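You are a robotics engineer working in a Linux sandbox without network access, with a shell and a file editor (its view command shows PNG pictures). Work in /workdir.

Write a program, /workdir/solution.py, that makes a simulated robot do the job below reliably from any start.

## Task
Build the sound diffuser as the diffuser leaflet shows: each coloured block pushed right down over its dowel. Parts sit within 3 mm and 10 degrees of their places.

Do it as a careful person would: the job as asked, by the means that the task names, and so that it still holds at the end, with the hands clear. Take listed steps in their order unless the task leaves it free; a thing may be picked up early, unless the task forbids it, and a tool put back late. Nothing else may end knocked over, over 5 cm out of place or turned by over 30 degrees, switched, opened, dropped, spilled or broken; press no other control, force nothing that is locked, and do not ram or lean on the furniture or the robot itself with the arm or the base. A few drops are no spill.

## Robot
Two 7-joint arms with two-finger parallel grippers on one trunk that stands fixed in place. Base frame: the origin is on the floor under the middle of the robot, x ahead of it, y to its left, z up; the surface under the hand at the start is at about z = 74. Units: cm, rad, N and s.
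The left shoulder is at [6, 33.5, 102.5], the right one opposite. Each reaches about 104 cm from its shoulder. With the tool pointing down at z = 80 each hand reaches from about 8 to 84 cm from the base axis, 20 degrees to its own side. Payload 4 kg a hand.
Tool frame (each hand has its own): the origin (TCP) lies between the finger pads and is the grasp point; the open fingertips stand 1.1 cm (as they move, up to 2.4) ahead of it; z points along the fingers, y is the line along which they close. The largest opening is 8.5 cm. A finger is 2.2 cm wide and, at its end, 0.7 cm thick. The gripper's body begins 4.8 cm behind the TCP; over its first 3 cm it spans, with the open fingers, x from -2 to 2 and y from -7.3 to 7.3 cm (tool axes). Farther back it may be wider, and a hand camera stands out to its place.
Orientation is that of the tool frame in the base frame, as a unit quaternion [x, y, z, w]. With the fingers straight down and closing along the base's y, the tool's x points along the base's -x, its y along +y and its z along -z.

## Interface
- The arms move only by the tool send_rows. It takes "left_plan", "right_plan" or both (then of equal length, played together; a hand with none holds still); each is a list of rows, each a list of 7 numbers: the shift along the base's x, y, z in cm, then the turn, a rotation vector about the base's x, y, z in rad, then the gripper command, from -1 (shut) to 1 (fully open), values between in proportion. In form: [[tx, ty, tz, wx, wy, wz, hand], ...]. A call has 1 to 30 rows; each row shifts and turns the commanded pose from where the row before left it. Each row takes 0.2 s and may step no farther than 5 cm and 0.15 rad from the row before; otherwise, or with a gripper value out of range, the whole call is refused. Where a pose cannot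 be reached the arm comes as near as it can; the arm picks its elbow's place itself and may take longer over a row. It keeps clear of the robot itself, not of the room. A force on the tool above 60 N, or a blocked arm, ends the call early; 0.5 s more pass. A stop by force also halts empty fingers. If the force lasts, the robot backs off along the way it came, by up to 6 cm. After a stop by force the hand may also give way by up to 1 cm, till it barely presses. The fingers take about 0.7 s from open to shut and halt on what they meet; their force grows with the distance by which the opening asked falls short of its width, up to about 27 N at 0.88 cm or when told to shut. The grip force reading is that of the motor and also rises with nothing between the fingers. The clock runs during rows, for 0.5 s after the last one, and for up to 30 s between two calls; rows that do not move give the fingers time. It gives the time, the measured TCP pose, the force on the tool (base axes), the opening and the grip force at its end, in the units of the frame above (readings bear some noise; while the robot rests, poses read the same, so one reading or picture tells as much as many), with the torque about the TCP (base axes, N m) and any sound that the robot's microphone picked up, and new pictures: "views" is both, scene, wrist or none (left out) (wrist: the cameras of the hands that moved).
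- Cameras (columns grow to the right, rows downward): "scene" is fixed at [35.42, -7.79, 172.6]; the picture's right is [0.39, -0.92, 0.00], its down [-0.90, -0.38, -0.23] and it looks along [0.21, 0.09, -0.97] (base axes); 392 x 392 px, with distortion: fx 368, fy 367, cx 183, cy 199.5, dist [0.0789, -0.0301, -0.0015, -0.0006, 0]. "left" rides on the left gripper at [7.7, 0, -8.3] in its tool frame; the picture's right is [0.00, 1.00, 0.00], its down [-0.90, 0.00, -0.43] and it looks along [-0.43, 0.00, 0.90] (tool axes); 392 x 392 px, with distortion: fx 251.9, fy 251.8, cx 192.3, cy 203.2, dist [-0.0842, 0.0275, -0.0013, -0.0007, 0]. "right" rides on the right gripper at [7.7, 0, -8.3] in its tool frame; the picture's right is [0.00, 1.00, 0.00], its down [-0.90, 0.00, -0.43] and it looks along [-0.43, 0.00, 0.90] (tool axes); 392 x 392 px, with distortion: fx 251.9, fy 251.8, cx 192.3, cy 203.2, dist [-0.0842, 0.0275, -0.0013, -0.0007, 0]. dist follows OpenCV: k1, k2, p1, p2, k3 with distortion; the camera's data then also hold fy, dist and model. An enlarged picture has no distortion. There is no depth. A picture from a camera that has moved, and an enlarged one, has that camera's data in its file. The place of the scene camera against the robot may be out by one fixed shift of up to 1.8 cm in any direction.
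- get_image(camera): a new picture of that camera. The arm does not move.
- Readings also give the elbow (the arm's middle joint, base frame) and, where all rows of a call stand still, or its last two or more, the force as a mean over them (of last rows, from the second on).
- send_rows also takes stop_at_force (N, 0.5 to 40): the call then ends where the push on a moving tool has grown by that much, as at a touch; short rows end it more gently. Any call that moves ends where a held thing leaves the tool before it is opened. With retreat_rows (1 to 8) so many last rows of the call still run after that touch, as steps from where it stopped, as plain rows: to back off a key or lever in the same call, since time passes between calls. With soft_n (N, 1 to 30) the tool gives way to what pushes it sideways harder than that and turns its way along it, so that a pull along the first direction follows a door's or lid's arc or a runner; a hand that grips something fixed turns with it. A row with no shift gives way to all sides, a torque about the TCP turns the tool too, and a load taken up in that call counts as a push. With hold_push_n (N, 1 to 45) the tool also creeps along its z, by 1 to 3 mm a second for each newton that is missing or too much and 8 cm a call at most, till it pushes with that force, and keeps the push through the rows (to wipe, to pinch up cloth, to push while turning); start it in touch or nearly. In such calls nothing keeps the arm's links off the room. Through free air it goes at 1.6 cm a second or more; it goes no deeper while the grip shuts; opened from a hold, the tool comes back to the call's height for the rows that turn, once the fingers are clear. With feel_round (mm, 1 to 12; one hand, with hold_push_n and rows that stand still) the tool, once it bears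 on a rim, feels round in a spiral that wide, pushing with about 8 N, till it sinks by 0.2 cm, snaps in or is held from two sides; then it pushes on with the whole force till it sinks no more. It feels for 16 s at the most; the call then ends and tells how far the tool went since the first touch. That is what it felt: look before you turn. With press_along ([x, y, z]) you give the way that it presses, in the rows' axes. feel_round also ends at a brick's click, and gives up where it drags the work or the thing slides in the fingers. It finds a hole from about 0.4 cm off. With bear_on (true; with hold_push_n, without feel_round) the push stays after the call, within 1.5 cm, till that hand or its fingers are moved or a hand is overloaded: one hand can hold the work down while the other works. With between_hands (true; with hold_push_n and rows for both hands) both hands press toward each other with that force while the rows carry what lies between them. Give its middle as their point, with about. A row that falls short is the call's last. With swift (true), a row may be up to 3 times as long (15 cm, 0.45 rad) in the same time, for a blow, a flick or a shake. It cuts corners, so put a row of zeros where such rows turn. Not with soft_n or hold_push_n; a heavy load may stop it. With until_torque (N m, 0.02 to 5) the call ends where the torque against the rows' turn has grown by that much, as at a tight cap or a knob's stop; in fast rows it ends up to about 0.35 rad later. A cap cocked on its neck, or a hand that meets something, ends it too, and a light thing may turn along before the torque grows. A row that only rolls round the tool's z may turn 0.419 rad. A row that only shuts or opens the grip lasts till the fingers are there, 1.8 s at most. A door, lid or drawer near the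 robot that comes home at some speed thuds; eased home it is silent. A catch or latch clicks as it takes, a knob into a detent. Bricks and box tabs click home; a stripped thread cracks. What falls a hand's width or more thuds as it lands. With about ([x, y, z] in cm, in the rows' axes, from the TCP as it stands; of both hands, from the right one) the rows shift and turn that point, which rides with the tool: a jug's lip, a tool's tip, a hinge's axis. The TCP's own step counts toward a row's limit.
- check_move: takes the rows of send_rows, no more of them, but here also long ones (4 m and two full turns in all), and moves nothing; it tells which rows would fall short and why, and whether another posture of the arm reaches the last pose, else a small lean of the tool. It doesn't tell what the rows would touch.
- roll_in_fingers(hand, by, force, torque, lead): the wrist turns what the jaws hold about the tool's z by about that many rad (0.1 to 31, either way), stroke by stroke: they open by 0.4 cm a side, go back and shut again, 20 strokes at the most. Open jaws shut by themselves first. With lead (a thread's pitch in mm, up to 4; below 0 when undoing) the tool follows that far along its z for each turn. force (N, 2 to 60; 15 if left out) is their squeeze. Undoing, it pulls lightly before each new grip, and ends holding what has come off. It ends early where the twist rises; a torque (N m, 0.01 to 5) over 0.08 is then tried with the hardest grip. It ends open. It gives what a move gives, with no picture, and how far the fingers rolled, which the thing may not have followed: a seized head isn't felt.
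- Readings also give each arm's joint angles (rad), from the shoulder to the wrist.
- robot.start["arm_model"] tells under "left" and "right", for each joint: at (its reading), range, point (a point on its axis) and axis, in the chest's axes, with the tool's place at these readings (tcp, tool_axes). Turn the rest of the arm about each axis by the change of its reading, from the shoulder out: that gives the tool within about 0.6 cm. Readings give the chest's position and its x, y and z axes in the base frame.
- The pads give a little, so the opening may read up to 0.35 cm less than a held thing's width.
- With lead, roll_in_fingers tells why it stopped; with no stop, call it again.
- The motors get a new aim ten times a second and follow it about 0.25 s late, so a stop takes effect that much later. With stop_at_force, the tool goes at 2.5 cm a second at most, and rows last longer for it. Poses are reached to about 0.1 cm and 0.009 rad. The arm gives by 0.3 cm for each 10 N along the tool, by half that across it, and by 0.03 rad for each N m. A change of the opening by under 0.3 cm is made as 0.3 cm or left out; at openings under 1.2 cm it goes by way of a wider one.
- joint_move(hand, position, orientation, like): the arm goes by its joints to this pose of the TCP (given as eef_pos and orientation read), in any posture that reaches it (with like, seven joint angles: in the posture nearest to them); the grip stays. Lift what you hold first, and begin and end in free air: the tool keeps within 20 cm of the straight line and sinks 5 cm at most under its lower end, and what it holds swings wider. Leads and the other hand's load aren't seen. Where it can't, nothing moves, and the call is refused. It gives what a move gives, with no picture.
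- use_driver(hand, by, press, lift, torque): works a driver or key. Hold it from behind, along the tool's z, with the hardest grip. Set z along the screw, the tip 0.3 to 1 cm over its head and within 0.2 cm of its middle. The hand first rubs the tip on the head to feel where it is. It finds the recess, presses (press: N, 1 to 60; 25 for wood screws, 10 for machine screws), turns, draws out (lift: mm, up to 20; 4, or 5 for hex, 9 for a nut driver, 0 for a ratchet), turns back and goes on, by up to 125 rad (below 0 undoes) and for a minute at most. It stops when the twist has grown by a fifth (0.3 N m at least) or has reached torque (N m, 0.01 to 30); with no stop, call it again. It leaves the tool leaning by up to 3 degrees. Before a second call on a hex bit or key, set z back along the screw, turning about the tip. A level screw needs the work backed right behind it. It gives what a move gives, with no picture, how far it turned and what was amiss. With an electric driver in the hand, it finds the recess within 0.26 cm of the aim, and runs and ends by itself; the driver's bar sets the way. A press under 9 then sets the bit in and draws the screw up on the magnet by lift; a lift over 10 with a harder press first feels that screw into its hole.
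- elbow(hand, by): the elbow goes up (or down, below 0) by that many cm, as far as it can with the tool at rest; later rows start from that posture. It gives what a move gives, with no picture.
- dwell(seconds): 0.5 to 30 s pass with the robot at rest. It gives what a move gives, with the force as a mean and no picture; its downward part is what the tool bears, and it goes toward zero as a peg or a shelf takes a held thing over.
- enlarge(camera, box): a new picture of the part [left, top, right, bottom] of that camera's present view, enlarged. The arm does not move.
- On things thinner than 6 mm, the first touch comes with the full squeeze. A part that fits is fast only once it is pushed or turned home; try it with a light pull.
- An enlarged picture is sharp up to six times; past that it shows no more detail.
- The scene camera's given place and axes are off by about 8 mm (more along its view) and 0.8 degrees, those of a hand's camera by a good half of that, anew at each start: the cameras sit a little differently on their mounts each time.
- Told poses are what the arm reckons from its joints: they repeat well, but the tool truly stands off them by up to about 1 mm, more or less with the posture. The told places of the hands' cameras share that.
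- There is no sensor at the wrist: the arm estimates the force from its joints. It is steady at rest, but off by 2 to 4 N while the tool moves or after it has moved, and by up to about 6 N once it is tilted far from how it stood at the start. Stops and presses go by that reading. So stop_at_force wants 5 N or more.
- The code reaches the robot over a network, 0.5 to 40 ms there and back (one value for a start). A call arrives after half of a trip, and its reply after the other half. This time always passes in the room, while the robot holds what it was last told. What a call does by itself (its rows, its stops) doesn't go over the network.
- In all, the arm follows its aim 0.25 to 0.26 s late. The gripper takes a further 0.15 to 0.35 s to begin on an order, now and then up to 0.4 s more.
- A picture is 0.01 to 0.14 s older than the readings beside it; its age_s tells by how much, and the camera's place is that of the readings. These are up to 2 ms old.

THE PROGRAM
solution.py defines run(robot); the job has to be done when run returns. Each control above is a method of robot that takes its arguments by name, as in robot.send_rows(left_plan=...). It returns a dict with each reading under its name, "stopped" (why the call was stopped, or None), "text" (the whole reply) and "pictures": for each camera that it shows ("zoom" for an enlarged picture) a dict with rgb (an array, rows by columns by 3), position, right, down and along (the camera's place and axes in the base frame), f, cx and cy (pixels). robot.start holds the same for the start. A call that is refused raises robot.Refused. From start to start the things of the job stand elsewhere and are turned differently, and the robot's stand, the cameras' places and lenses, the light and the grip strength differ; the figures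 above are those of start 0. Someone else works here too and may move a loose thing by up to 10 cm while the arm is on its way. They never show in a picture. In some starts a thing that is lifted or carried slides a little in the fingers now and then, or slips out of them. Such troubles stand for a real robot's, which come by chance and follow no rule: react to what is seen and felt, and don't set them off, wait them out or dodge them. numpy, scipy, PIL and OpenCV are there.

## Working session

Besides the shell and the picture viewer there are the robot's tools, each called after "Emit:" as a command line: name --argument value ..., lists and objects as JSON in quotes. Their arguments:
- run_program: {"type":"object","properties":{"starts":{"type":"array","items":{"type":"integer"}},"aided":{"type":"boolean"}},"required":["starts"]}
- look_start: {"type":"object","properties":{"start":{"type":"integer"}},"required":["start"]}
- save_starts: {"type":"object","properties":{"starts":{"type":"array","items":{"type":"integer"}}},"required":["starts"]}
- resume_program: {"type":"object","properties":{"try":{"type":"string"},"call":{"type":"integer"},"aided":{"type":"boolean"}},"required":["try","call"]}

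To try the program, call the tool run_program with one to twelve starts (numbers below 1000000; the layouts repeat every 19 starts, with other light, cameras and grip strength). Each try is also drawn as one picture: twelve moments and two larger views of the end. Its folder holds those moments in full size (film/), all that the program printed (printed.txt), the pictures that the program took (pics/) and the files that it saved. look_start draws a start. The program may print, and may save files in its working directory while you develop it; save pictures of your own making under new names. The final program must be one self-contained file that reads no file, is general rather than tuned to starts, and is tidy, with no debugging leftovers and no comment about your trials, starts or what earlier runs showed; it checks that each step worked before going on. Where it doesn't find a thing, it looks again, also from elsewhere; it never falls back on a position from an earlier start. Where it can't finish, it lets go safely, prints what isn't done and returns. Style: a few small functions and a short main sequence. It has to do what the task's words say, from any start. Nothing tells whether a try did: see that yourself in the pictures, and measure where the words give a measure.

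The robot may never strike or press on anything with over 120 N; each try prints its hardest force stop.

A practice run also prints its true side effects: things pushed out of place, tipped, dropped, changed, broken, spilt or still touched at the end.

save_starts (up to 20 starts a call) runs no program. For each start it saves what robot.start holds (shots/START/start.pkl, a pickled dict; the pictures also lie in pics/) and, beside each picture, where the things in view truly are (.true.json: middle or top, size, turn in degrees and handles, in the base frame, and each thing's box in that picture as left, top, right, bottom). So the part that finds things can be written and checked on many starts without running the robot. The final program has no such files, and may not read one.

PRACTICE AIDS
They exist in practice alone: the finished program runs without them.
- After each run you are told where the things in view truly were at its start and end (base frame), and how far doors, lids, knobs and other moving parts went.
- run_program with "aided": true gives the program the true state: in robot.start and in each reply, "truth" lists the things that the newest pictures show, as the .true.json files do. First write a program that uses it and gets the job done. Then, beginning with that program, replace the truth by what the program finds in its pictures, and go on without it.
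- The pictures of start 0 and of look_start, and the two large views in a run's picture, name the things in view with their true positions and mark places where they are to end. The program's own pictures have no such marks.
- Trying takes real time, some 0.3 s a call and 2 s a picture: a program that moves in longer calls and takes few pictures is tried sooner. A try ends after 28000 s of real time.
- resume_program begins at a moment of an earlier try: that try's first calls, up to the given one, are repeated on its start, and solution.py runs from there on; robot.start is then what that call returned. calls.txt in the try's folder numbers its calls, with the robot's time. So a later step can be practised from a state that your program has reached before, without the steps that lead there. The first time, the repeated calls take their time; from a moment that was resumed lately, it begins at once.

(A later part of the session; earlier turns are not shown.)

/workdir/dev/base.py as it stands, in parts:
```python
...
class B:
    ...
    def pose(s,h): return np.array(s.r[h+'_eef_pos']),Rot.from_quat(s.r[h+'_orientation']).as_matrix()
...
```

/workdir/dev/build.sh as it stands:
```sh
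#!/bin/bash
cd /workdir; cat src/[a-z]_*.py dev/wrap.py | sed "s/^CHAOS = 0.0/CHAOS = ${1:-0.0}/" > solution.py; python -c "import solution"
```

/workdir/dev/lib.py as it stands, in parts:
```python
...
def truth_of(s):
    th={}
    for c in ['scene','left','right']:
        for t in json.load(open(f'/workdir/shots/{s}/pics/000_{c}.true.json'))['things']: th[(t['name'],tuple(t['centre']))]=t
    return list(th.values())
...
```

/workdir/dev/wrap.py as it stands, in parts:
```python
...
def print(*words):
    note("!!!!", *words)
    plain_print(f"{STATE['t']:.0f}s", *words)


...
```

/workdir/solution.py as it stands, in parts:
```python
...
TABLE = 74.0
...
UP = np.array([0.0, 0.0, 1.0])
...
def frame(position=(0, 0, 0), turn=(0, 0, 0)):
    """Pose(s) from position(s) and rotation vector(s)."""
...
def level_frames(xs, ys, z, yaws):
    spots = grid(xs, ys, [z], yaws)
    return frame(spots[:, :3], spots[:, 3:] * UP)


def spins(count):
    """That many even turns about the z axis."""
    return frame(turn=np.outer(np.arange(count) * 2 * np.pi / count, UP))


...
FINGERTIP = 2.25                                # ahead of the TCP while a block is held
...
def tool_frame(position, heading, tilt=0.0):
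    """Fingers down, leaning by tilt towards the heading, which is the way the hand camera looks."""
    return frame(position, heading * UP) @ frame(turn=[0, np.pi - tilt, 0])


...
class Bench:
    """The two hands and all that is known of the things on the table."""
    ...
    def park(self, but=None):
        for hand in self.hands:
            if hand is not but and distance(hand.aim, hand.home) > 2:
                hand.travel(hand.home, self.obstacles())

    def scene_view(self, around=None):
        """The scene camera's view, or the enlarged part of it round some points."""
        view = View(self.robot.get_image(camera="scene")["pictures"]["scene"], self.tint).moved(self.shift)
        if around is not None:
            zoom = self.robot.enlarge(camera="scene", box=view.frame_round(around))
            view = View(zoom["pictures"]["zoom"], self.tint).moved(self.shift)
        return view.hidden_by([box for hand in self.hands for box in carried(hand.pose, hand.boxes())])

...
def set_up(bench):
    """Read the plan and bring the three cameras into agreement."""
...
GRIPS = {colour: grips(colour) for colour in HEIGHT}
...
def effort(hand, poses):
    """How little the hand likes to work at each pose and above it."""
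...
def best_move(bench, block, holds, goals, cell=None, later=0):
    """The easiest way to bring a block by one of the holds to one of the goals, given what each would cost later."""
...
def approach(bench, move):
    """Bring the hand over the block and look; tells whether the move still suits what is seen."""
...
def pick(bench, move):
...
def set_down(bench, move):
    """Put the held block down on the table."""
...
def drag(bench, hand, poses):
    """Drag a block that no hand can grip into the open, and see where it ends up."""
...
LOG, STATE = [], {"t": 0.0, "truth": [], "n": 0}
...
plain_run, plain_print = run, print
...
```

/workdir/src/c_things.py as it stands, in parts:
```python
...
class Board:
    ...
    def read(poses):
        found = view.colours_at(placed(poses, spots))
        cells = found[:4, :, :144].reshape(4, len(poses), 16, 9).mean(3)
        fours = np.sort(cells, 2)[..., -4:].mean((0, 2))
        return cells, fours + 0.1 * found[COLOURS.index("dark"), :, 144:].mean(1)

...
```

```bash
cd /workdir && ls runs | tail -12; d=$(ls -d runs/014*); ls $d; find $d -name notes.txt | xargs tail -12; tail -8 $d/calls.txt | cut -c1-300; cat $d/printed.txt | tail -20
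```

```text
010_start2
010_start7
010_start9
011_start20
011_start21
011_start22
011_start23
011_start24
011_start25
012_start5
013_start13
014_start13
calls.txt
extra.pkl
film
film.png
log.pkl
notes.txt
pics
printed.txt
solution.py
    plain_run(Proxy(robot))
    ~~~~~~~~~^^^^^^^^^^^^^^
  File "solution.py", line 1488, in plain_run
    drag(bench, bench.hands[0], frame(np.r_[[[0, 0, 0]], np.outer(f, a), a + np.outer(f, b)]) @ tool)
    ~~~~^^^^^^^^^^^^^^^^^^^^^^^^^^^^^^^^^^^^^^^^^^^^^^^^^^^^^^^^^^^^^^^^^^^^^^^^^^^^^^^^^^^^^^^^^^^^^
  File "solution.py", line 1313, in drag
    hand.move(at_least(hand.aim, SAFE_Z))
    ~~~~~~~~~^^^^^^^^^^^^^^^^^^^^^^^^^^^^
  File "solution.py", line 717, in move
    raise Trouble(f"the {self.side} hand did not get where it should: {reply['stopped']}")
<run_path>.Trouble: the left hand did not get where it should: None

68 116.3 s send_rows
69 116.3 s get_image
70 116.4 s get_image
71 119.6 s send_rows
72 120.5 s send_rows
73 122.7 s send_rows
74 124.1 s send_rows
75 125.7 s send_rows
0 asked [-4  9  0] got [-3.7  8.6  0. ] 120.0 125.0 [([0.2, -0.7, 2.8], 'stopped in row 11 (left hand):'), ([2.3, -0.8, 6.0], None)]
126s Traceback (most recent call last):
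  File "solution.py", line 1464, in run
    plain_run(Proxy(robot))
    ~~~~~~~~~^^^^^^^^^^^^^^
  File "solution.py", line 1488, in plain_run
    drag(bench, bench.hands[0], frame(np.r_[[[0, 0, 0]], np.outer(f, a), a + np.outer(f, b)]) @ tool)
    ~~~~^^^^^^^^^^^^^^^^^^^^^^^^^^^^^^^^^^^^^^^^^^^^^^^^^^^^^^^^^^^^^^^^^^^^^^^^^^^^^^^^^^^^^^^^^^^^^
  File "solution.py", line 1313, in drag
    hand.move(at_least(hand.aim, SAFE_Z))
    ~~~~~~~~~^^^^^^^^^^^^^^^^^^^^^^^^^^^^
  File "solution.py", line 717, in move
    raise Trouble(f"the {self.side} hand did not get where it should: {reply['stopped']}")
<run_path>.Trouble: the left hand did not get where it should: None

done 125.7 cpu 13 calls 76
```

```bash
cd /workdir && python -c "
import pickle
L=pickle.load(open('runs/014_start13/log.pkl','rb'))
for n,a,r in L[70:]:
    print(n, {k:(len(v) if k.endswith('plan') else v) for k,v in a.items()}, r.get('left_eef_pos'), r.get('left_orientation'), r.get('left_joint angles'), r.get('stopped')); print('   ', r['text'][:300].replace('\n',' | '))
"
```

```text
get_image {'camera': 'scene'} None None None None
    taken
send_rows {'left_plan': 9} [32.41, 8.5, 89.94] [-0.001, 0.966, -0.001, 0.257] [-1.115, -0.51, -1.866, 2.313, -0.3, 0.321, 2.531] None
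    time_s: 119.6 | left_eef_pos: [32.41, 8.5, 89.94] | left_orientation: [-0.001, 0.966, -0.001, 0.257] | left_force: [-0.3, -2.0, 1.3] | left_ft_torque: [0.26, 0.07, 0.2] | left_opening: 0.0 | left_grasp_force: 23.9 | left_joint angles: [-1.115, -0.51, -1.866, 2.313, -0.3, 0.321, 2.531] | left_elbow: [-4.49, 14.7, 13
send_rows {'left_plan': 2} [32.38, 8.45, 82.45] [-0.002, 0.966, 0.001, 0.26] [-1.452, -0.613, -2.3, 2.403, -0.417, 0.005, 2.539] None
    time_s: 120.5 | left_eef_pos: [32.38, 8.45, 82.45] | left_orientation: [-0.002, 0.966, 0.001, 0.26] | left_force: [1.4, -0.5, 1.5] | left_ft_torque: [0.02, 0.41, 0.17] | left_opening: 0.0 | left_grasp_force: 23.6 | left_joint angles: [-1.452, -0.613, -2.3, 2.403, -0.417, 0.005, 2.539] | left_elbow: [1.5, 8.8, 136.5
send_rows {'left_plan': 12, 'stop_at_force': 6} [32.35, 8.41, 80.61] [-0.001, 0.966, -0.001, 0.257] [-1.538, -0.644, -2.41, 2.419, -0.412, -0.075, 2.515] stopped in row 8 (left hand): the force on the tool changed by as much as was asked; the commanded pose now lies on the row's line, as far along as the tool got
    time_s: 122.7 | left_eef_pos: [32.35, 8.41, 80.61] | left_orientation: [-0.001, 0.966, -0.001, 0.257] | left_force: [1.5, -1.1, 2.7] | left_ft_torque: [0.12, 0.3, 0.23] | left_opening: 0.0 | left_grasp_force: 23.5 | left_joint angles: [-1.538, -0.644, -2.41, 2.419, -0.412, -0.075, 2.515] | left_elbow: [3.51, 7.51, 
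send_rows {'left_plan': 9, 'stop_at_force': 20} [32.44, 6.49, 80.61] [-0.001, 0.966, -0.002, 0.259] [-1.489, -0.672, -2.377, 2.365, -0.424, -0.019, 2.491] None
    time_s: 124.1 | left_eef_pos: [32.44, 6.49, 80.61] | left_orientation: [-0.001, 0.966, -0.002, 0.259] | left_force: [-0.7, 0.7, 9.5] | left_ft_torque: [-0.16, 0.13, 0.11] | left_opening: 0.0 | left_grasp_force: 19.0 | left_joint angles: [-1.489, -0.672, -2.377, 2.365, -0.424, -0.019, 2.491] | left_elbow: [2.21, 6.6
send_rows {'left_plan': 5} [32.41, 6.65, 98.91] [0.0, 0.967, -0.002, 0.256] [-0.826, -0.44, -1.548, 2.105, -0.127, 0.665, 2.421] None
    time_s: 125.7 | left_eef_pos: [32.41, 6.65, 98.91] | left_orientation: [0.0, 0.967, -0.002, 0.256] | left_force: [-0.1, -1.3, -0.6] | left_ft_torque: [0.23, -0.01, 0.02] | left_opening: 0.0 | left_grasp_force: 23.6 | left_joint angles: [-0.826, -0.44, -1.548, 2.105, -0.127, 0.665, 2.421] | left_elbow: [-7.4, 20.19,
```

```bash
cd /workdir && python - <<'E'
exec(open('dev/lib.py').read())
for s in (13,):
    for t in truth_of(s): print(t['name'],np.round(t['centre'],1),t['yaw'])
E
```

```text
diffuser backboard [61.2 -3.1 75.3] -90.0
yellow block [45.  16.3 75.2] -101.0
yellow block [53.4 15.7 75.2] -70.0
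yellow block [43.6 -4.2 75.2] -67.0
yellow block [ 55.7 -33.1  75.2] 16.0
red block [58.1 27.1 76.5] -107.0
red block [66.7 16.  76.5] -42.0
red block [ 61.6 -16.9  76.5] -87.0
red block [ 49.3 -23.1  76.5] 148.0
teal block [67.7 23.2 77.7] -71.0
teal block [76.4  5.1 77.7] -71.0
teal block [ 68.4 -18.2  77.7] -82.0
teal block [ 69.2 -26.3  77.7] -67.0
white block [74.7 23.4 79. ] 157.0
white block [76.7 15.5 79. ] -99.0
white block [75.7 -8.7 79. ] -104.0
```

```bash
cd /workdir && cat > dev/exp_drag.py <<'E'


def plain_run(robot):
    global take_stock
    bench = Bench(robot); set_up(bench); take_stock(bench)
    block = min((b for b in bench.loose if b.colour == "white"), key=lambda b: b.pose[0, 3])
    lying = (level_frames([40], [-17], TABLE + 2, np.arange(12) * np.pi / 6)[:, None] @ frame(turn=[0, np.pi / 2, 0]) @ spins(4)).reshape(-1, 4, 4)
    bench.move = move = best_move(bench, block, GRIPS["white"], lying)
    approach(bench, move); pick(bench, move); set_down(bench, move)
    def truth():
        bench.park(); bench.scene_view()
        return [t for t in STATE["truth"] if t["name"].startswith("white") and t["tilt"] > 45][0]
    take_stock = lambda b: None
    for tilt, a, b in ((30, (-4, 0), (0, -4)), (45, (0, 4), (3, 0)), (30, (0, -6), (-3, 0)), (15, (3, 3), (0, 3))):
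        t = truth(); block.pose = frame(t["centre"] - block.pose[:3, 3]) @ block.pose
        tools = frame(block.pose[:3, 3] + 2.5 * UP, -0.9 * UP) @ frame(turn=[0, -np.radians(tilt), 0]) @ spins(12) @ tool_frame(FINGERTIP * UP, 0)
        e = effort(bench.hands[0], tools); tool = tools[e.argmin()]
        a, b = np.r_[a, 0], np.r_[b, 0]; f = np.linspace(0.25, 1, 4)
        drag(bench, bench.hands[0], frame(np.r_[[[0, 0, 0]], np.outer(f, a), a + np.outer(f, b)]) @ tool)
        u = truth()
        plain_print(tilt, e.min(), "asked", a + b, "got", np.subtract(u["centre"], t["centre"]).round(1), t["yaw"], u["yaw"], [(r[2].get("left_force"), r[2]["stopped"] and r[2]["stopped"][:30]) for r in LOG[-8:] if r[1].get("stop_at_force")])
E
dev/build.sh; cat dev/exp_drag.py >> solution.py
```

```text
(no output)
```

Emit:
run_program --starts '[13]' --aided true

```text
start 13: the program ran to its end; ended at 171 s after 94 calls; force stops 0; side effects: none; picture: runs/015_start13/film.png
truly, at the start (base frame, cm): diffuser backboard middle [61.2, -3.1, 75.3], turned -90.0 degrees; yellow block middle [45.0, 16.3, 75.2], turned -101.0 degrees; yellow block middle [53.4, 15.7, 75.2], turned -70.0 degrees; yellow block middle [43.6, -4.2, 75.2], turned -67.0 degrees; yellow block middle [55.7, -33.1, 75.2], turned 16.0 degrees; red block middle [58.1, 27.1, 76.5], turned -107.0 degrees; red block middle [66.7, 16.0, 76.5], turned -42.0 degrees; red block middle [61.6, -16.9, 76.5], turned -87.0 degrees; red block middle [49.3, -23.1, 76.5], turned 148.0 degrees; teal block middle [67.7, 23.2, 77.7], turned -71.0 degrees; teal block middle [76.4, 5.1, 77.7], turned -71.0 degrees; teal block middle [68.4, -18.2, 77.7], turned -82.0 degrees; teal block middle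 [69.2, -26.3, 77.7], turned -67.0 degrees; white block middle [74.7, 23.4, 79.0], turned 157.0 degrees; white block middle [76.7, 15.5, 79.0], turned -99.0 degrees; white block middle [75.7, -8.7, 79.0], turned -104.0 degrees
truly, at the end (base frame, cm): diffuser backboard middle [61.2, -3.1, 75.3], turned -90.0 degrees; yellow block middle [45.0, 16.3, 75.2], turned -101.0 degrees; yellow block middle [53.4, 15.7, 75.2], turned -70.0 degrees; yellow block middle [43.6, -4.2, 75.2], turned -67.0 degrees; yellow block middle [55.7, -33.1, 75.2], turned 16.0 degrees; red block middle [58.1, 27.1, 76.5], turned -107.0 degrees; red block middle [66.7, 16.0, 76.5], turned -42.0 degrees; red block middle [61.6, -16.9, 76.5], turned -87.0 degrees; red block middle [49.3, -23.1, 76.5], turned 148.0 degrees; teal block middle [67.7, 23.2, 77.7], turned -71.0 degrees; teal block middle [76.4, 5.1, 77.7], turned -71.0 degrees; teal block middle [68.4, -18.2, 77.7], turned -82.0 degrees; teal block middle [69.2, -26.3, 77.7], turned -67.0 degrees; white block middle [39.5, -18.2, 76.0], turned 112.0 degrees; white block middle [76.7, 15.5, 79.0], turned -99.0 degrees; white block middle [75.7, -8.7, 79.0], turned -104.0 degrees
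30 2.2661177841874407 asked [-4 -4  0] got [-3.8 -3.9  0. ] 120.0 120.0 [([-0.2, 0.2, 1.8], 'stopped in row 9 (left hand): '), ([1.2, 2.6, 4.2], None)]
45 5.410515056468018 asked [3 4 0] got [2.9 3.8 0. ] 120.0 117.0 [([1.0, -0.9, 2.3], 'stopped in row 8 (left hand): '), ([-3.3, 1.3, 4.7], None)]
30 2.268948184793698 asked [-3 -6  0] got [-2.8 -5.9  0. ] 117.0 110.0 [([0.9, -0.5, 2.9], 'stopped in row 9 (left hand): '), ([4.7, -1.6, 3.6], None)]
15 0.6651025431833968 asked [3 6 0] got [3.1 4.9 0. ] 110.0 112.0 [([1.0, 1.2, 0.4], 'stopped in row 10 (left hand):'), ([-2.5, -2.5, 5.9], None)]
done 170.8 cpu 15 calls 95
```

```bash
cd /workdir && dev/build.sh; tail -3 solution.py
```

```text
    if "file" not in STATE:
        pickle.dump(LOG, open("log.pkl", "wb"))
        pickle.dump(EXTRA, open("extra.pkl", "wb"))
```

Emit:
run_program --starts '[21,24,26,27,28,29,30,31,32,33]' --aided true

```text
start 21: the program ran to its end; ended at 705 s after 446 calls; force stops 0; side effects: none; picture: runs/016_start21/film.png
truly, at the start (base frame, cm): diffuser backboard middle [48.2, 0.3, 75.3], turned -90.0 degrees; yellow block middle [53.1, 30.3, 75.2], turned 149.0 degrees; yellow block middle [55.5, 13.3, 75.2], turned -88.0 degrees; yellow block middle [48.5, -16.8, 75.2], turned -63.0 degrees; yellow block middle [51.5, -28.7, 75.2], turned -79.0 degrees; red block middle [49.9, 20.5, 76.5], turned 156.0 degrees; red block middle [62.6, 1.0, 76.5], turned -89.0 degrees; red block middle [68.8, -18.4, 76.5], turned -126.0 degrees; red block middle [60.7, -19.5, 76.5], turned -92.0 degrees; teal block middle [62.6, 22.0, 77.7], turned -79.0 degrees; teal block middle [67.1, 10.7, 77.7], turned -114.0 degrees; teal block middle [66.6, -5.5, 77.7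], turned 161.0 degrees; teal block middle [75.8, -22.3, 77.7], turned -95.0 degrees; white block middle [74.8, 23.7, 79.0], turned -75.0 degrees; white block middle [77.0, 2.6, 79.0], turned -64.0 degrees; white block middle [75.9, -8.7, 79.0], turned -109.0 degrees
truly, at the end (base frame, cm): diffuser backboard middle [48.0, 0.4, 75.3], turned -90.0 degrees; yellow block middle [46.6, 2.5, 76.4], turned 90.0 degrees; yellow block middle [54.9, 6.6, 76.4], turned -90.0 degrees; yellow block middle [42.5, -5.8, 76.4], turned -90.0 degrees; yellow block middle [50.8, -1.6, 76.4], turned -90.0 degrees; red block middle [42.5, 6.7, 77.7], turned 180.0 degrees; red block middle [50.8, 2.5, 77.7], turned 0.0 degrees; red block middle [54.9, -5.8, 77.7], turned -90.0 degrees; red block middle [46.6, -1.6, 77.7], turned -90.0 degrees; teal block middle [46.7, 6.7, 78.9], turned -90.0 degrees; teal block middle [55.0, 2.4, 78.9], turned 179.0 degrees; teal block middle [42.5, -1.6, 78.9], turned 180.0 degrees; teal block middle [50.7, -5.8, 78.9], turned -90.0 degrees; white block middle [42.5, 2.5, 80.2], turned -90.0 degrees; white block middle [50.8, 6.6, 80.2], turned -90.0 degrees; white block middle [55.0, -1.7, 80.2], turned -90.0 degrees
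74s the fingers missed the yellow block
276s the yellow block slipped out of the fingers
705s the diffuser is built
done 704.6 cpu 86 calls 447

start 24: the program ran to its end; ended at 575 s after 344 calls; force stops 0; side effects: none; picture: runs/016_start24/film.png
truly, at the start (base frame, cm): diffuser backboard middle [72.7, -2.7, 75.3], turned 87.0 degrees; yellow block middle [38.5, 13.2, 75.2], turned -97.0 degrees; yellow block middle [49.5, 8.2, 75.2], turned -4.0 degrees; yellow block middle [40.8, -9.9, 75.2], turned -75.0 degrees; yellow block middle [48.7, -30.2, 75.2], turned 154.0 degrees; red block middle [57.4, 28.8, 76.5], turned -128.0 degrees; red block middle [58.8, 16.0, 76.5], turned -89.0 degrees; red block middle [55.9, -9.8, 76.5], turned -91.0 degrees; red block middle [58.0, -22.1, 76.5], turned -87.0 degrees; teal block middle [70.2, 25.0, 77.7], turned -94.0 degrees; teal block middle [65.7, 16.4, 77.7], turned -116.0 degrees; teal block middle [65.4, -16.4, 77.7], turned -96.0 degrees; teal block middle [67.4, -27.8, 77.7], turned -65.0 degrees; white block middle [76.8, 21.1, 79.0], turned 171.0 degrees; white block middle [73.9, 14.6, 79.0], turned -101.0 degrees; white block middle [75.1, -17.3, 79.0], turned -121.0 degrees
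truly, at the end (base frame, cm): diffuser backboard middle [72.6, -2.7, 75.3], turned 87.0 degrees; yellow block middle [69.9, -0.4, 76.4], turned -93.0 degrees; yellow block middle [78.5, 3.2, 76.4], turned -4.0 degrees; yellow block middle [73.8, -4.9, 76.4], turned -93.0 degrees; yellow block middle [65.3, -8.5, 76.4], turned 87.0 degrees; red block middle [66.0, 4.0, 77.7], turned 176.0 degrees; red block middle [74.1, -0.7, 77.7], turned -93.0 degrees; red block middle [69.7, -4.6, 77.7], turned -93.0 degrees; red block middle [77.7, -9.2, 77.7], turned -93.0 degrees; teal block middle [70.1, 3.7, 78.9], turned -94.0 degrees; teal block middle [78.2, -0.9, 78.9], turned -93.0 degrees; teal block middle [65.5, -4.4, 78.9], turned -93.0 degrees; teal block middle [73.6, -9.0, 78.9], turned -3.0 degrees; white block middle [74.3, 3.4, 80.2], turned 177.0 degrees; white block middle [65.8, -0.2, 80.2], turned -94.0 degrees; white block middle [78.0, -5.1, 80.2], turned -93.0 degrees
575s the diffuser is built
done 574.8 cpu 54 calls 345

start 26: the program ran to its end; ended at 825 s after 513 calls; force stops 0; side effects: none; picture: runs/016_start26/film.png
truly, at the start (base frame, cm): diffuser backboard middle [66.0, -1.4, 75.3], turned -85.0 degrees; yellow block middle [44.1, 17.7, 75.2], turned -67.0 degrees; yellow block middle [52.8, 18.8, 75.2], turned -119.0 degrees; yellow block middle [51.8, -18.6, 75.2], turned -83.0 degrees; yellow block middle [52.3, -24.7, 75.2], turned -178.0 degrees; red block middle [65.1, 29.4, 76.5], turned -1.0 degrees; red block middle [47.4, 3.1, 76.5], turned -105.0 degrees; red block middle [58.7, -21.0, 76.5], turned -99.0 degrees; red block middle [64.9, -25.2, 76.5], turned -172.0 degrees; teal block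 middle [67.9, 22.4, 77.7], turned -91.0 degrees; teal block middle [68.8, 15.5, 77.7], turned -84.0 degrees; teal block middle [70.9, -17.3, 77.7], turned -106.0 degrees; teal block middle [72.0, -26.7, 77.7], turned -69.0 degrees; white block middle [75.4, 24.6, 79.0], turned -71.0 degrees; white block middle [76.4, 15.5, 79.0], turned -106.0 degrees; white block middle [77.5, -19.4, 79.0], turned -106.0 degrees
truly, at the end (base frame, cm): diffuser backboard middle [65.9, -1.4, 75.3], turned -85.0 degrees; yellow block middle [64.3, 0.5, 76.4], turned -85.0 degrees; yellow block middle [72.2, 5.4, 76.4], turned 6.0 degrees; yellow block middle [60.9, -8.1, 76.4], turned -85.0 degrees; yellow block middle [68.8, -3.3, 76.4], turned -175.0 degrees; red block middle [68.5, 0.9, 77.7], turned -85.0 degrees; red block middle [59.8, 4.2, 77.7], turned -85.0 degrees; red block middle [64.7, -3.6, 77.7], turned -85.0 degrees; red block middle [73.4, -7.0, 77.7], turned -174.0 degrees; teal block middle [72.6, 1.3, 78.9], turned -85.0 degrees; teal block middle [63.9, 4.6, 78.9], turned -84.0 degrees; teal block middle [69.2, -7.4, 78.9], turned -85.0 degrees; teal block middle [60.5, -4.0, 78.9], turned 6.0 degrees; white block middle [68.1, 5.1, 80.2], turned -174.0 degrees; white block middle [60.2, 0.1, 80.2], turned -84.0 degrees; white block middle [73.0, -2.9, 80.2], turned -85.0 degrees
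105s the yellow block slipped out of the fingers
557s the white block slipped out of the fingers
613s the white block slipped out of the fingers
718s the white block slipped out of the fingers
825s the diffuser is built
done 825.3 cpu 100 calls 514

start 27: the program ran to its end; ended at 592 s after 361 calls; force stops 0; side effects: none; picture: runs/016_start27/film.png
truly, at the start (base frame, cm): diffuser backboard middle [49.5, -0.4, 75.3], turned 175.0 degrees; yellow block middle [46.9, 18.6, 75.2], turned -83.0 degrees; yellow block middle [56.4, 17.7, 75.2], turned -113.0 degrees; yellow block middle [50.8, -16.8, 75.2], turned -93.0 degrees; yellow block middle [58.8, -17.7, 75.2], turned -77.0 degrees; red block middle [64.0, 22.5, 76.5], turned -109.0 degrees; red block middle [63.3, 14.5, 76.5], turned -77.0 degrees; red block middle [66.5, -13.0, 76.5], turned -108.0 degrees; red block middle [62.9, -25.9, 76.5], turned -81.0 degrees; teal block middle [70.6, 20.1, 77.7], turned -81.0 degrees; teal block middle [65.3, 7.0, 77.7], turned -129.0 degrees; teal block middle [75.6, -12.2, 77.7], turned -65.0 degrees; teal block middle [70.8, -20.2, 77.7], turned -51.0 degrees; white block middle [78.7, 20.8, 79.0], turned -86.0 degrees; white block middle [76.1, 10.9, 79.0], turned 2.0 degrees; white block middle [71.6, -4.5, 79.0], turned 16.0 degrees
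truly, at the end (base frame, cm): diffuser backboard middle [49.4, -0.4, 75.3], turned 175.0 degrees; yellow block middle [43.7, 5.6, 76.4], turned -95.0 degrees; yellow block middle [51.6, 0.8, 76.4], turned -95.0 degrees; yellow block middle [47.2, -3.0, 76.4], turned -95.0 degrees; yellow block middle [55.0, -7.8, 76.4], turned -95.0 degrees; red block middle [47.5, 1.2, 77.7], turned 174.0 degrees; red block middle [56.1, 4.6, 77.7], turned 175.0 degrees; red block middle [51.3, -3.3, 77.7], turned -95.0 degrees; red block middle [42.6, -6.7, 77.7], turned -5.0 degrees; teal block middle [47.9, 5.3, 78.9], turned -96.0 degrees; teal block middle [55.8, 0.4, 78.9], turned 175.0 degrees; teal block middle [43.0, -2.6, 78.9], turned 85.0 degrees; teal block middle [50.9, -7.5, 78.9], turned -5.0 degrees; white block middle [43.3, 1.5, 80.2], turned -95.0 degrees; white block middle [52.0, 5.0, 80.2], turned -4.0 degrees; white block middle [55.4, -3.6, 80.2], turned -5.0 degrees
193s the fingers missed the red block
592s the diffuser is built
done 592.1 cpu 64 calls 362

start 28: the program ran to its end; ended at 690 s after 415 calls; force stops 0; side effects: none; picture: runs/016_start28/film.png
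truly, at the start (base frame, cm): diffuser backboard middle [44.2, 10.2, 75.3], turned -90.0 degrees; yellow block middle [45.6, 33.3, 75.2], turned -102.0 degrees; yellow block middle [59.8, 21.9, 75.2], turned -82.0 degrees; yellow block middle [49.5, -5.0, 75.2], turned -76.0 degrees; yellow block middle [49.7, -13.8, 75.2], turned -93.0 degrees; red block middle [63.2, 39.0, 76.5], turned 95.0 degrees; red block middle [64.6, 12.2, 76.5], turned 16.0 degrees; red block middle [64.0, -6.7, 76.5], turned -111.0 degrees; red block middle [58.2, -13.5, 76.5], turned -103.0 degrees; teal block middle [60.3, 29.0, 77.7], turned -84.0 degrees; teal block middle [70.2, 27.3, 77.7], turned -113.0 degrees; teal block middle [75.7, -0.8, 77.7], turned -84.0 degrees; teal block middle [68.1, -17.0, 77.7], turned -105.0 degrees; white block middle [82.4, 36.7, 79.0], turned 64.0 degrees; white block middle [77.1, 20.3, 79.0], turned -118.0 degrees; white block middle [62.5, 4.4, 79.0], turned -117.0 degrees
truly, at the end (base frame, cm): diffuser backboard middle [44.1, 10.3, 75.3], turned -90.0 degrees; yellow block middle [42.7, 12.3, 76.4], turned -89.0 degrees; yellow block middle [50.9, 16.5, 76.4], turned -179.0 degrees; yellow block middle [46.8, 8.2, 76.4], turned -90.0 degrees; yellow block middle [38.6, 4.0, 76.4], turned -89.0 degrees; red block middle [38.5, 16.5, 77.7], turned 0.0 degrees; red block middle [46.8, 12.4, 77.7], turned -90.0 degrees; red block middle [51.0, 4.0, 77.7], turned -90.0 degrees; red block middle [42.7, 8.1, 77.7], turned -90.0 degrees; teal block middle [42.6, 16.4, 78.9], turned -90.0 degrees; teal block middle [38.6, 8.1, 78.9], turned -179.0 degrees; teal block middle [51.0, 12.4, 78.9], turned -90.0 degrees; teal block middle [46.9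, 4.1, 78.9], turned -89.0 degrees; white block middle [46.8, 16.5, 80.2], turned -89.0 degrees; white block middle [38.6, 12.3, 80.2], turned 91.0 degrees; white block middle [42.7, 4.0, 80.2], turned -179.0 degrees
292s the teal block slipped out of the fingers
690s the diffuser is built
done 689.8 cpu 66 calls 416

start 29: the program ran to its end; ended at 627 s after 378 calls; force stops 0; side effects: none; picture: runs/016_start29/film.png
truly, at the start (base frame, cm): diffuser backboard middle [66.5, -1.3, 75.3], turned -91.0 degrees; yellow block middle [45.5, 23.1, 75.2], turned -114.0 degrees; yellow block middle [44.6, -0.6, 75.2], turned -94.0 degrees; yellow block middle [54.5, -18.0, 75.2], turned 175.0 degrees; yellow block middle [49.7, -26.1, 75.2], turned -91.0 degrees; red block middle [59.9, 22.5, 76.5], turned -99.0 degrees; red block middle [50.0, 5.3, 76.5], turned -91.0 degrees; red block middle [61.0, -17.9, 76.5], turned -105.0 degrees; red block middle [59.2, -28.1, 76.5], turned -118.0 degrees; teal block middle [69.6, 26.5, 77.7], turned -74.0 degrees; teal block middle [66.5, 17.6, 77.7], turned -77.0 degrees; teal block middle [67.8, -16.8, 77.7], turned -112.0 degrees; teal block middle [74.3, -27.1, 77.7], turned -66.0 degrees; white block middle [76.2, 22.8, 79.0], turned 16.0 degrees; white block middle [77.1, 15.8, 79.0], turned -74.0 degrees; white block middle [75.9, -16.6, 79.0], turned -83.0 degrees
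truly, at the end (base frame, cm): diffuser backboard middle [66.5, -1.3, 75.3], turned -91.0 degrees; yellow block middle [73.5, 4.8, 76.4], turned -91.0 degrees; yellow block middle [65.2, 0.8, 76.4], turned -91.0 degrees; yellow block middle [60.8, -7.4, 76.4], turned 179.0 degrees; yellow block middle [69.2, -3.4, 76.4], turned -91.0 degrees; red block middle [69.3, 0.7, 77.7], turned -91.0 degrees; red block middle [61.1, 5.0, 77.7], turned -91.0 degrees; red block middle [65.0, -3.4, 77.7], turned -91.0 degrees; red block middle [73.3, -7.7, 77.7], turned -91.0 degrees; teal block middle [73.4, 0.6, 78.9], turned -91.0 degrees; teal block middle [65.2, 5.0, 78.9], turned -90.0 degrees; teal block middle [60.9, -3.3, 78.9], turned -91.0 degrees; teal block middle [69.2, -7.6, 78.9], turned -1.0 degrees; white block middle [61.0, 0.9, 80.2], turned -1.0 degrees; white block middle [69.3, 4.9, 80.2], turned -91.0 degrees; white block middle [73.4, -3.6, 80.2], turned -91.0 degrees
72s the fingers met something above the yellow block
628s the diffuser is built
done 627.5 cpu 67 calls 379

start 30: the program ran to its end; ended at 575 s after 355 calls; force stops 0; side effects: none; picture: runs/016_start30/film.png
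truly, at the start (base frame, cm): diffuser backboard middle [61.7, -6.1, 75.3], turned -89.0 degrees; yellow block middle [46.7, 19.2, 75.2], turned -122.0 degrees; yellow block middle [46.9, 11.9, 75.2], turned -100.0 degrees; yellow block middle [44.8, -21.2, 75.2], turned -118.0 degrees; yellow block middle [50.0, -31.2, 75.2], turned 58.0 degrees; red block middle [54.6, 17.2, 76.5], turned -117.0 degrees; red block middle [64.7, 9.2, 76.5], turned -74.0 degrees; red block middle [58.6, -21.7, 76.5], turned -85.0 degrees; red block middle [59.1, -29.3, 76.5], turned 156.0 degrees; teal block middle [65.5, 19.1, 77.7], turned 69.0 degrees; teal block middle [77.4, -3.4, 77.7], turned -171.0 degrees; teal block middle [65.5, -21.0, 77.7], turned 149.0 degrees; teal block middle [67.4, -30.9, 77.7], turned -67.0 degrees; white block middle [74.2, 21.8, 79.0], turned -82.0 degrees; white block middle [74.6, 13.8, 79.0], turned -127.0 degrees; white block middle [73.5, -19.6, 79.0], turned -76.0 degrees
truly, at the end (base frame, cm): diffuser backboard middle [61.7, -6.1, 75.3], turned -89.0 degrees; yellow block middle [68.5, 0.2, 76.4], turned -89.0 degrees; yellow block middle [60.3, -4.1, 76.4], turned 1.0 degrees; yellow block middle [56.2, -12.5, 76.4], turned -89.0 degrees; yellow block middle [64.5, -8.2, 76.4], turned 91.0 degrees; red block middle [56.0, 0.0, 77.7], turned -179.0 degrees; red block middle [64.4, -4.0, 77.7], turned -89.0 degrees; red block middle [60.3, -8.3, 77.7], turned -89.0 degrees; red block middle [68.7, -12.3, 77.7], turned 91.0 degrees; teal block middle [60.2, 0.0, 78.9], turned 1.0 degrees; teal block middle [68.5, -4.0, 78.9], turned -179.0 degrees; teal block middle [64.6, -12.3, 78.9], turned -179.0 degrees; teal block middle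 [56.1, -8.3, 78.9], turned 2.0 degrees; white block middle [64.4, 0.1, 80.2], turned -89.0 degrees; white block middle [56.1, -4.1, 80.2], turned -180.0 degrees; white block middle [68.6, -8.1, 80.2], turned -90.0 degrees
575s the diffuser is built
done 574.8 cpu 56 calls 356

start 31: the program ran to its end; ended at 539 s after 325 calls; force stops 0; side effects: none; picture: runs/016_start31/film.png
truly, at the start (base frame, cm): diffuser backboard middle [55.5, -11.0, 75.3], turned 179.0 degrees; yellow block middle [40.3, 8.2, 75.2], turned 4.0 degrees; yellow block middle [54.4, 10.8, 75.2], turned -79.0 degrees; yellow block middle [52.5, -25.2, 75.2], turned -74.0 degrees; yellow block middle [40.3, -21.3, 75.2], turned -110.0 degrees; red block middle [60.8, 13.9, 76.5], turned -80.0 degrees; red block middle [61.9, 3.3, 76.5], turned 115.0 degrees; red block middle [69.0, -19.4, 76.5], turned -79.0 degrees; red block middle [60.5, -25.5, 76.5], turned -110.0 degrees; teal block middle [67.6, 9.8, 77.7], turned -90.0 degrees; teal block middle [73.6, 2.8, 77.7], turned 38.0 degrees; teal block middle [69.3, -26.0, 77.7], turned -119.0 degrees; teal block middle [67.5, -35.1, 77.7], turned -61.0 degrees; white block middle [74.7, 11.4, 79.0], turned 157.0 degrees; white block middle [77.9, -5.0, 79.0], turned -117.0 degrees; white block middle [78.0, -22.5, 79.0], turned -71.0 degrees
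truly, at the end (base frame, cm): diffuser backboard middle [55.5, -10.9, 75.3], turned 179.0 degrees; yellow block middle [57.6, -9.6, 76.4], turned -1.0 degrees; yellow block middle [49.4, -5.2, 76.4], turned -91.0 degrees; yellow block middle [61.6, -18.0, 76.4], turned -91.0 degrees; yellow block middle [53.3, -13.7, 76.4], turned -91.0 degrees; red block middle [53.4, -9.5, 77.7], turned -91.0 degrees; red block middle [61.8, -5.6, 77.7], turned 89.0 degrees; red block middle [57.5, -13.7, 77.7], turned -1.0 degrees; red block middle [49.1, -17.7, 77.7], turned -91.0 degrees; teal block middle [53.5, -5.4, 78.9], turned -91.0 degrees; teal block middle [61.7, -9.7, 78.9], turned 89.0 degrees; teal block middle [49.2, -13.6, 78.9], turned -92.0 degrees; teal block middle [57.4, -17.9, 78.9], turned -2.0 degrees; white block middle [57.7, -5.5, 80.2], turned 179.0 degrees; white block middle [61.6, -13.9, 80.2], turned -91.0 degrees; white block middle [49.3, -9.5, 80.2], turned 88.0 degrees
539s the diffuser is built
done 538.6 cpu 53 calls 326

start 32: the program ran to its end; ended at 783 s after 463 calls; force stops 0; side effects: none; picture: runs/016_start32/film.png
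truly, at the start (base frame, cm): diffuser backboard middle [61.2, -3.1, 75.3], turned -90.0 degrees; yellow block middle [45.0, 16.3, 75.2], turned -101.0 degrees; yellow block middle [53.4, 15.7, 75.2], turned -70.0 degrees; yellow block middle [43.6, -4.2, 75.2], turned -67.0 degrees; yellow block middle [55.7, -33.1, 75.2], turned 16.0 degrees; red block middle [58.1, 27.1, 76.5], turned -107.0 degrees; red block middle [66.7, 16.0, 76.5], turned -42.0 degrees; red block middle [61.6, -16.9, 76.5], turned -87.0 degrees; red block middle [49.3, -23.1, 76.5], turned 148.0 degrees; teal block middle [67.7, 23.2, 77.7], turned -71.0 degrees; teal block middle [76.4, 5.1, 77.7], turned -71.0 degrees; teal block middle [68.4, -18.2, 77.7], turned -82.0 degrees; teal block middle [69.2, -26.3, 77.7], turned -67.0 degrees; white block middle [74.7, 23.4, 79.0], turned 157.0 degrees; white block middle [76.7, 15.5, 79.0], turned -99.0 degrees; white block middle [75.7, -8.7, 79.0], turned -104.0 degrees
truly, at the end (base frame, cm): diffuser backboard middle [61.0, -3.1, 75.3], turned -90.0 degrees; yellow block middle [59.6, -1.0, 76.4], turned -90.0 degrees; yellow block middle [67.9, 3.0, 76.4], turned -90.0 degrees; yellow block middle [55.4, -9.3, 76.4], turned -91.0 degrees; yellow block middle [63.7, -5.2, 76.4], turned 89.0 degrees; red block middle [55.5, 3.2, 77.7], turned -90.0 degrees; red block middle [63.8, -1.1, 77.7], turned -90.0 degrees; red block middle [67.9, -9.4, 77.7], turned -91.0 degrees; red block middle [59.6, -5.2, 77.7], turned 180.0 degrees; teal block middle [59.6, 3.1, 78.9], turned -90.0 degrees; teal block middle [67.9, -1.0, 78.9], turned 180.0 degrees; teal block middle [63.7, -9.4, 78.9], turned -91.0 degrees; teal block middle [55.5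, -5.2, 78.9], turned 3.0 degrees; white block middle [63.8, 3.1, 80.2], turned 90.0 degrees; white block middle [59.6, -9.4, 80.2], turned -90.0 degrees; white block middle [55.5, -1.0, 80.2], turned -90.0 degrees
181s the red block slipped out of the fingers
431s the fingers missed the teal block
530s the teal block slipped out of the fingers
783s the diffuser is built
done 783.2 cpu 105 calls 464

start 33: the program ran to its end; ended at 649 s after 372 calls; force stops 0; side effects: none; picture: runs/016_start33/film.png
truly, at the start (base frame, cm): diffuser backboard middle [70.7, -5.3, 75.3], turned -87.0 degrees; yellow block middle [55.9, 18.5, 75.2], turned 149.0 degrees; yellow block middle [47.9, 1.0, 75.2], turned -117.0 degrees; yellow block middle [53.1, -22.7, 75.2], turned -96.0 degrees; yellow block middle [55.5, -33.2, 75.2], turned -70.0 degrees; red block middle [65.4, 18.2, 76.5], turned -169.0 degrees; red block middle [56.5, 3.2, 76.5], turned -81.0 degrees; red block middle [55.5, -9.1, 76.5], turned 75.0 degrees; red block middle [67.0, -26.1, 76.5], turned -69.0 degrees; teal block middle [73.6, 17.3, 77.7], turned -91.0 degrees; teal block middle [71.4, 9.5, 77.7], turned -102.0 degrees; teal block middle [71.7, -19.2, 77.7], turned -104.0 degrees; teal block middle [72.4, -33.4, 77.7], turned -103.0 degrees; white block middle [73.6, 23.4, 79.0], turned 77.0 degrees; white block middle [82.1, 11.2, 79.0], turned -77.0 degrees; white block middle [79.8, -18.7, 79.0], turned -98.0 degrees
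truly, at the end (base frame, cm): diffuser backboard middle [70.6, -5.3, 75.3], turned -87.0 degrees; yellow block middle [77.2, 1.3, 76.4], turned -177.0 degrees; yellow block middle [69.1, -3.3, 76.4], turned -87.0 degrees; yellow block middle [73.5, -7.2, 76.4], turned -87.0 degrees; yellow block middle [65.4, -11.8, 76.4], turned 4.0 degrees; red block middle [64.7, 0.6, 77.7], turned -177.0 degrees; red block middle [73.2, -3.0, 77.7], turned -87.0 degrees; red block middle [69.4, -7.4, 77.7], turned 93.0 degrees; red block middle [77.9, -11.1, 77.7], turned -87.0 degrees; teal block middle [65.2, -7.7, 78.9], turned -86.0 degrees; teal block middle [68.9, 0.8, 78.9], turned -86.0 degrees; teal block middle [73.7, -11.4, 78.9], turned -87.0 degrees; teal block middle [77.3, -2.8, 78.9], turned -87.0 degrees; white block middle [64.9, -3.6, 80.2], turned 94.0 degrees; white block middle [73.0, 1.1, 80.2], turned -87.0 degrees; white block middle [69.6, -11.6, 80.2], turned -87.0 degrees
649s the diffuser is built
done 649.2 cpu 69 calls 373
```

View /workdir/runs/016_start26/film.png

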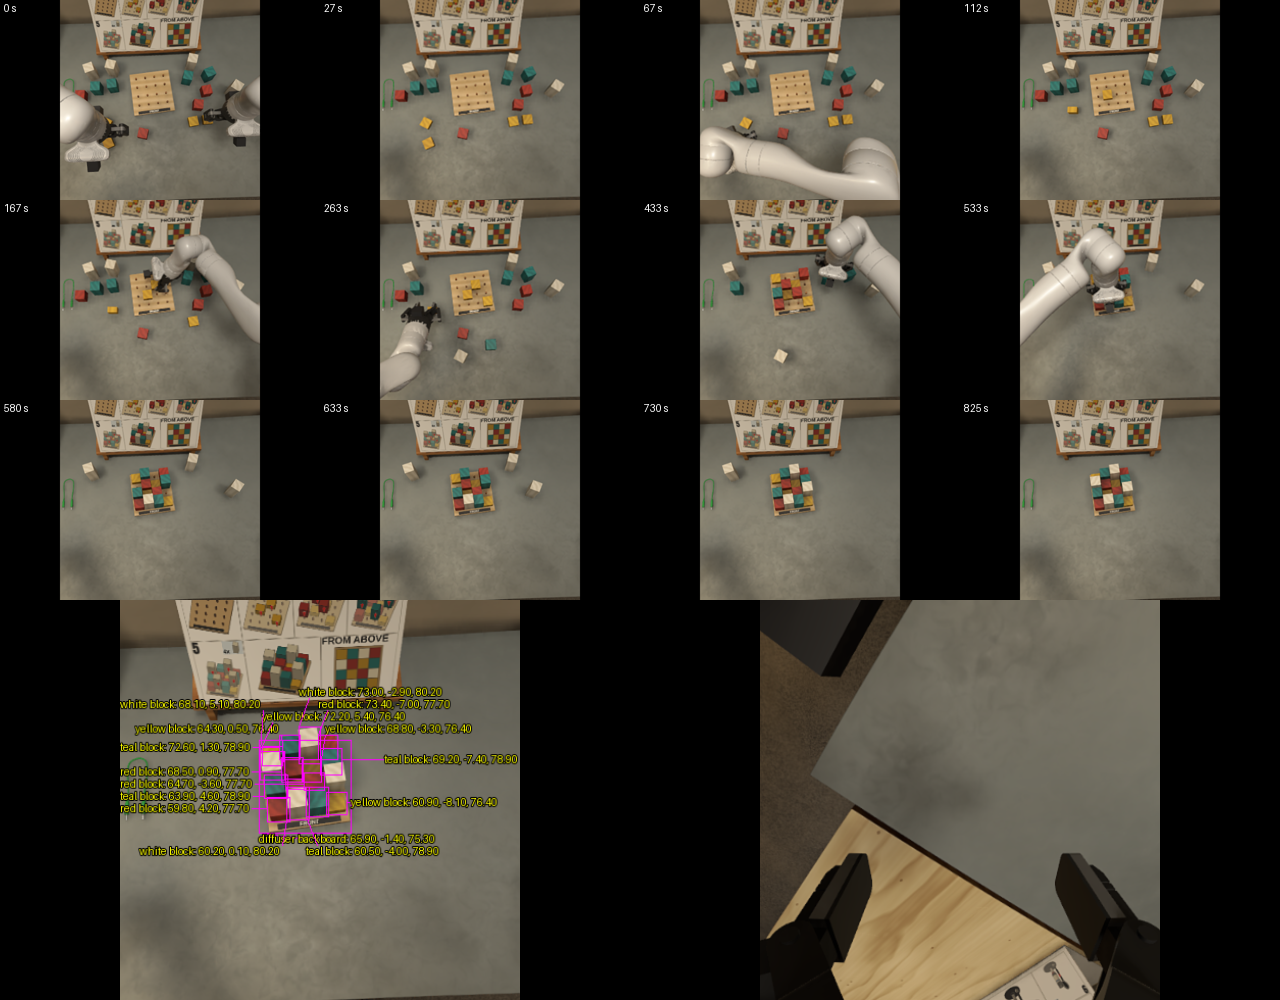

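```bash
cd /workdir; grep -h "hole" runs/016_*/notes.txt | awk '{print $4, $6, $7}' | sort -k2 -n -r | head -20; echo; awk '$2>535' runs/016_start26/notes.txt | grep -v "recheck\|cell\|board" | cut -c1-170
```

```text
teal 1.083 0.74
white 0.111 0.88
teal 0.105 0.78
teal 0.094 0.98
teal 0.085 0.8
teal 0.084 0.91
teal 0.083 0.85
teal 0.082 0.8
teal 0.081 0.91
teal 0.078 0.91
teal 0.077 0.91
teal 0.073 0.86
red 0.072 0.89
yellow 0.071 0.9
teal 0.071 0.84
teal 0.07 0.75
yellow 0.069 0.91
teal 0.069 0.92
red 0.068 0.93
red 0.068 0.83

 336  541.8 lowered 0.02 [-0.008  0.01  -8.461  0.001 -0.    -0.002]
 340  545.9 MOVE left white (0, 2) 2.0 10
 343  549.1 hole white 1 0.054 0.83
 348  556.9    STOP stopped in row 4 (left hand): the held thing left the tool; the commanded pose is now the measured one
 348  556.9 !!!! the white block slipped out of the fingers
 362  580.3 found white lean 0 s0.79 v1.00 at [75.25 24.62 79.  ] 18.8 | w [ 0.05 -0.08 -0.  ] tilt0
 362  580.3 found white lean 0 s0.78 v1.00 at [ 64.39 -36.55  79.  ] 50.3 | w [-13.11 -17.15   0.  ] tilt0
 362  580.3 found white lean 0 s0.77 v1.00 at [ 77.57 -19.61  79.  ] 73.3 | w [ 0.07 -0.21  0.  ] tilt0
 374  593.5 MOVE right white (3, 1) 2.1 10
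 378  603.8 hole white 1 0.042 0.83
 384  613.0    SOUND heard: thud
 384  613.0    STOP stopped in row 6 (right hand): the held thing left the tool; the commanded pose is now the measured one
 384  613.0 !!!! the white block slipped out of the fingers
 398  632.7 found white lean 0 s0.82 v1.00 at [ 64.54 -27.93  79.  ] 63.7 | w [-12.96  -8.53   0.  ] tilt0
 398  632.7 found white lean 0 s0.77 v1.00 at [ 77.56 -19.62  79.  ] 73.1 | w [ 0.06 -0.22  0.  ] tilt0
 398  632.7 found white lean 0 s0.75 v1.00 at [75.25 24.62 79.  ] 18.3 | w [ 0.05 -0.08 -0.  ] tilt0
 410  646.0 MOVE right white (3, 1) 1.3 10
 413  654.3 hole white 1 -0.004 0.82
 420  666.3 load [ 0.017 -0.09  -0.066 -0.004 -0.009  0.002] s0.71 v0.92 at [65.13 -8.12 88.63] 94.9 | t [-4.07 -0.72  9.73] tilt0
 422  674.1 lowered 0.03 [-0.016  0.015 -8.416 -0.003 -0.     0.   ]
 426  677.9 MOVE right white (2, 3) 2.9 20
 429  680.5 hole white 1 0.022 0.75
 436  690.7 load [ 0.041 -0.052 -0.08  -0.004 -0.004  0.001] s0.78 v0.92 at [72.95 -3.08 88.62] 95.2 | w [-0.05 -0.08  0.02] tilt0
 438  698.5 lowered 0.04 [-0.039 -0.005 -8.401  0.    -0.007  0.002]
 442  702.3 MOVE left white (0, 2) 4.7 20
 446  709.5 hole white 1 0.067 0.98
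 451  717.6    STOP stopped in row 4 (left hand): the held thing left the tool; the commanded pose is now the measured one
 451  717.6 !!!! the white block slipped out of the fingers
 452  718.2    STOP stopped in row 2 (left hand): the held thing left the tool; the commanded pose is now the measured one
 465  738.8 found white lean 0 s0.76 v1.00 at [75.09 24.68 79.  ] 18.4 | w [ 0.09 -0.02 -0.  ] tilt0
 477  752.1 MOVE left white (0, 2) 6.6 10
 480  755.5 hole white 1 0.03 0.94
 487  769.4 load [-0.036  0.075  0.422  0.    -0.006 -0.   ] s0.69 v0.91 at [68.11  4.99 88.24] -84.5 | w [-0.09  0.09 -0.06] tilt0
 489  776.4 lowered 1.07 [ 0.049  0.002 -6.935 -0.001  0.003  0.001]
 492  779.2 load [-0.004 -0.011  0.018  0.001  0.011  0.001] s0.67 v0.91 at [68.04  5.05 89.68] -84.6 | w [-0.06  0.05 -0.02] tilt0
 495  788.4 lowered -0.0 [ 0.068  0.005 -9.461  0.002  0.004  0.   ]
 513  825.3 !!!! the diffuser is built
```

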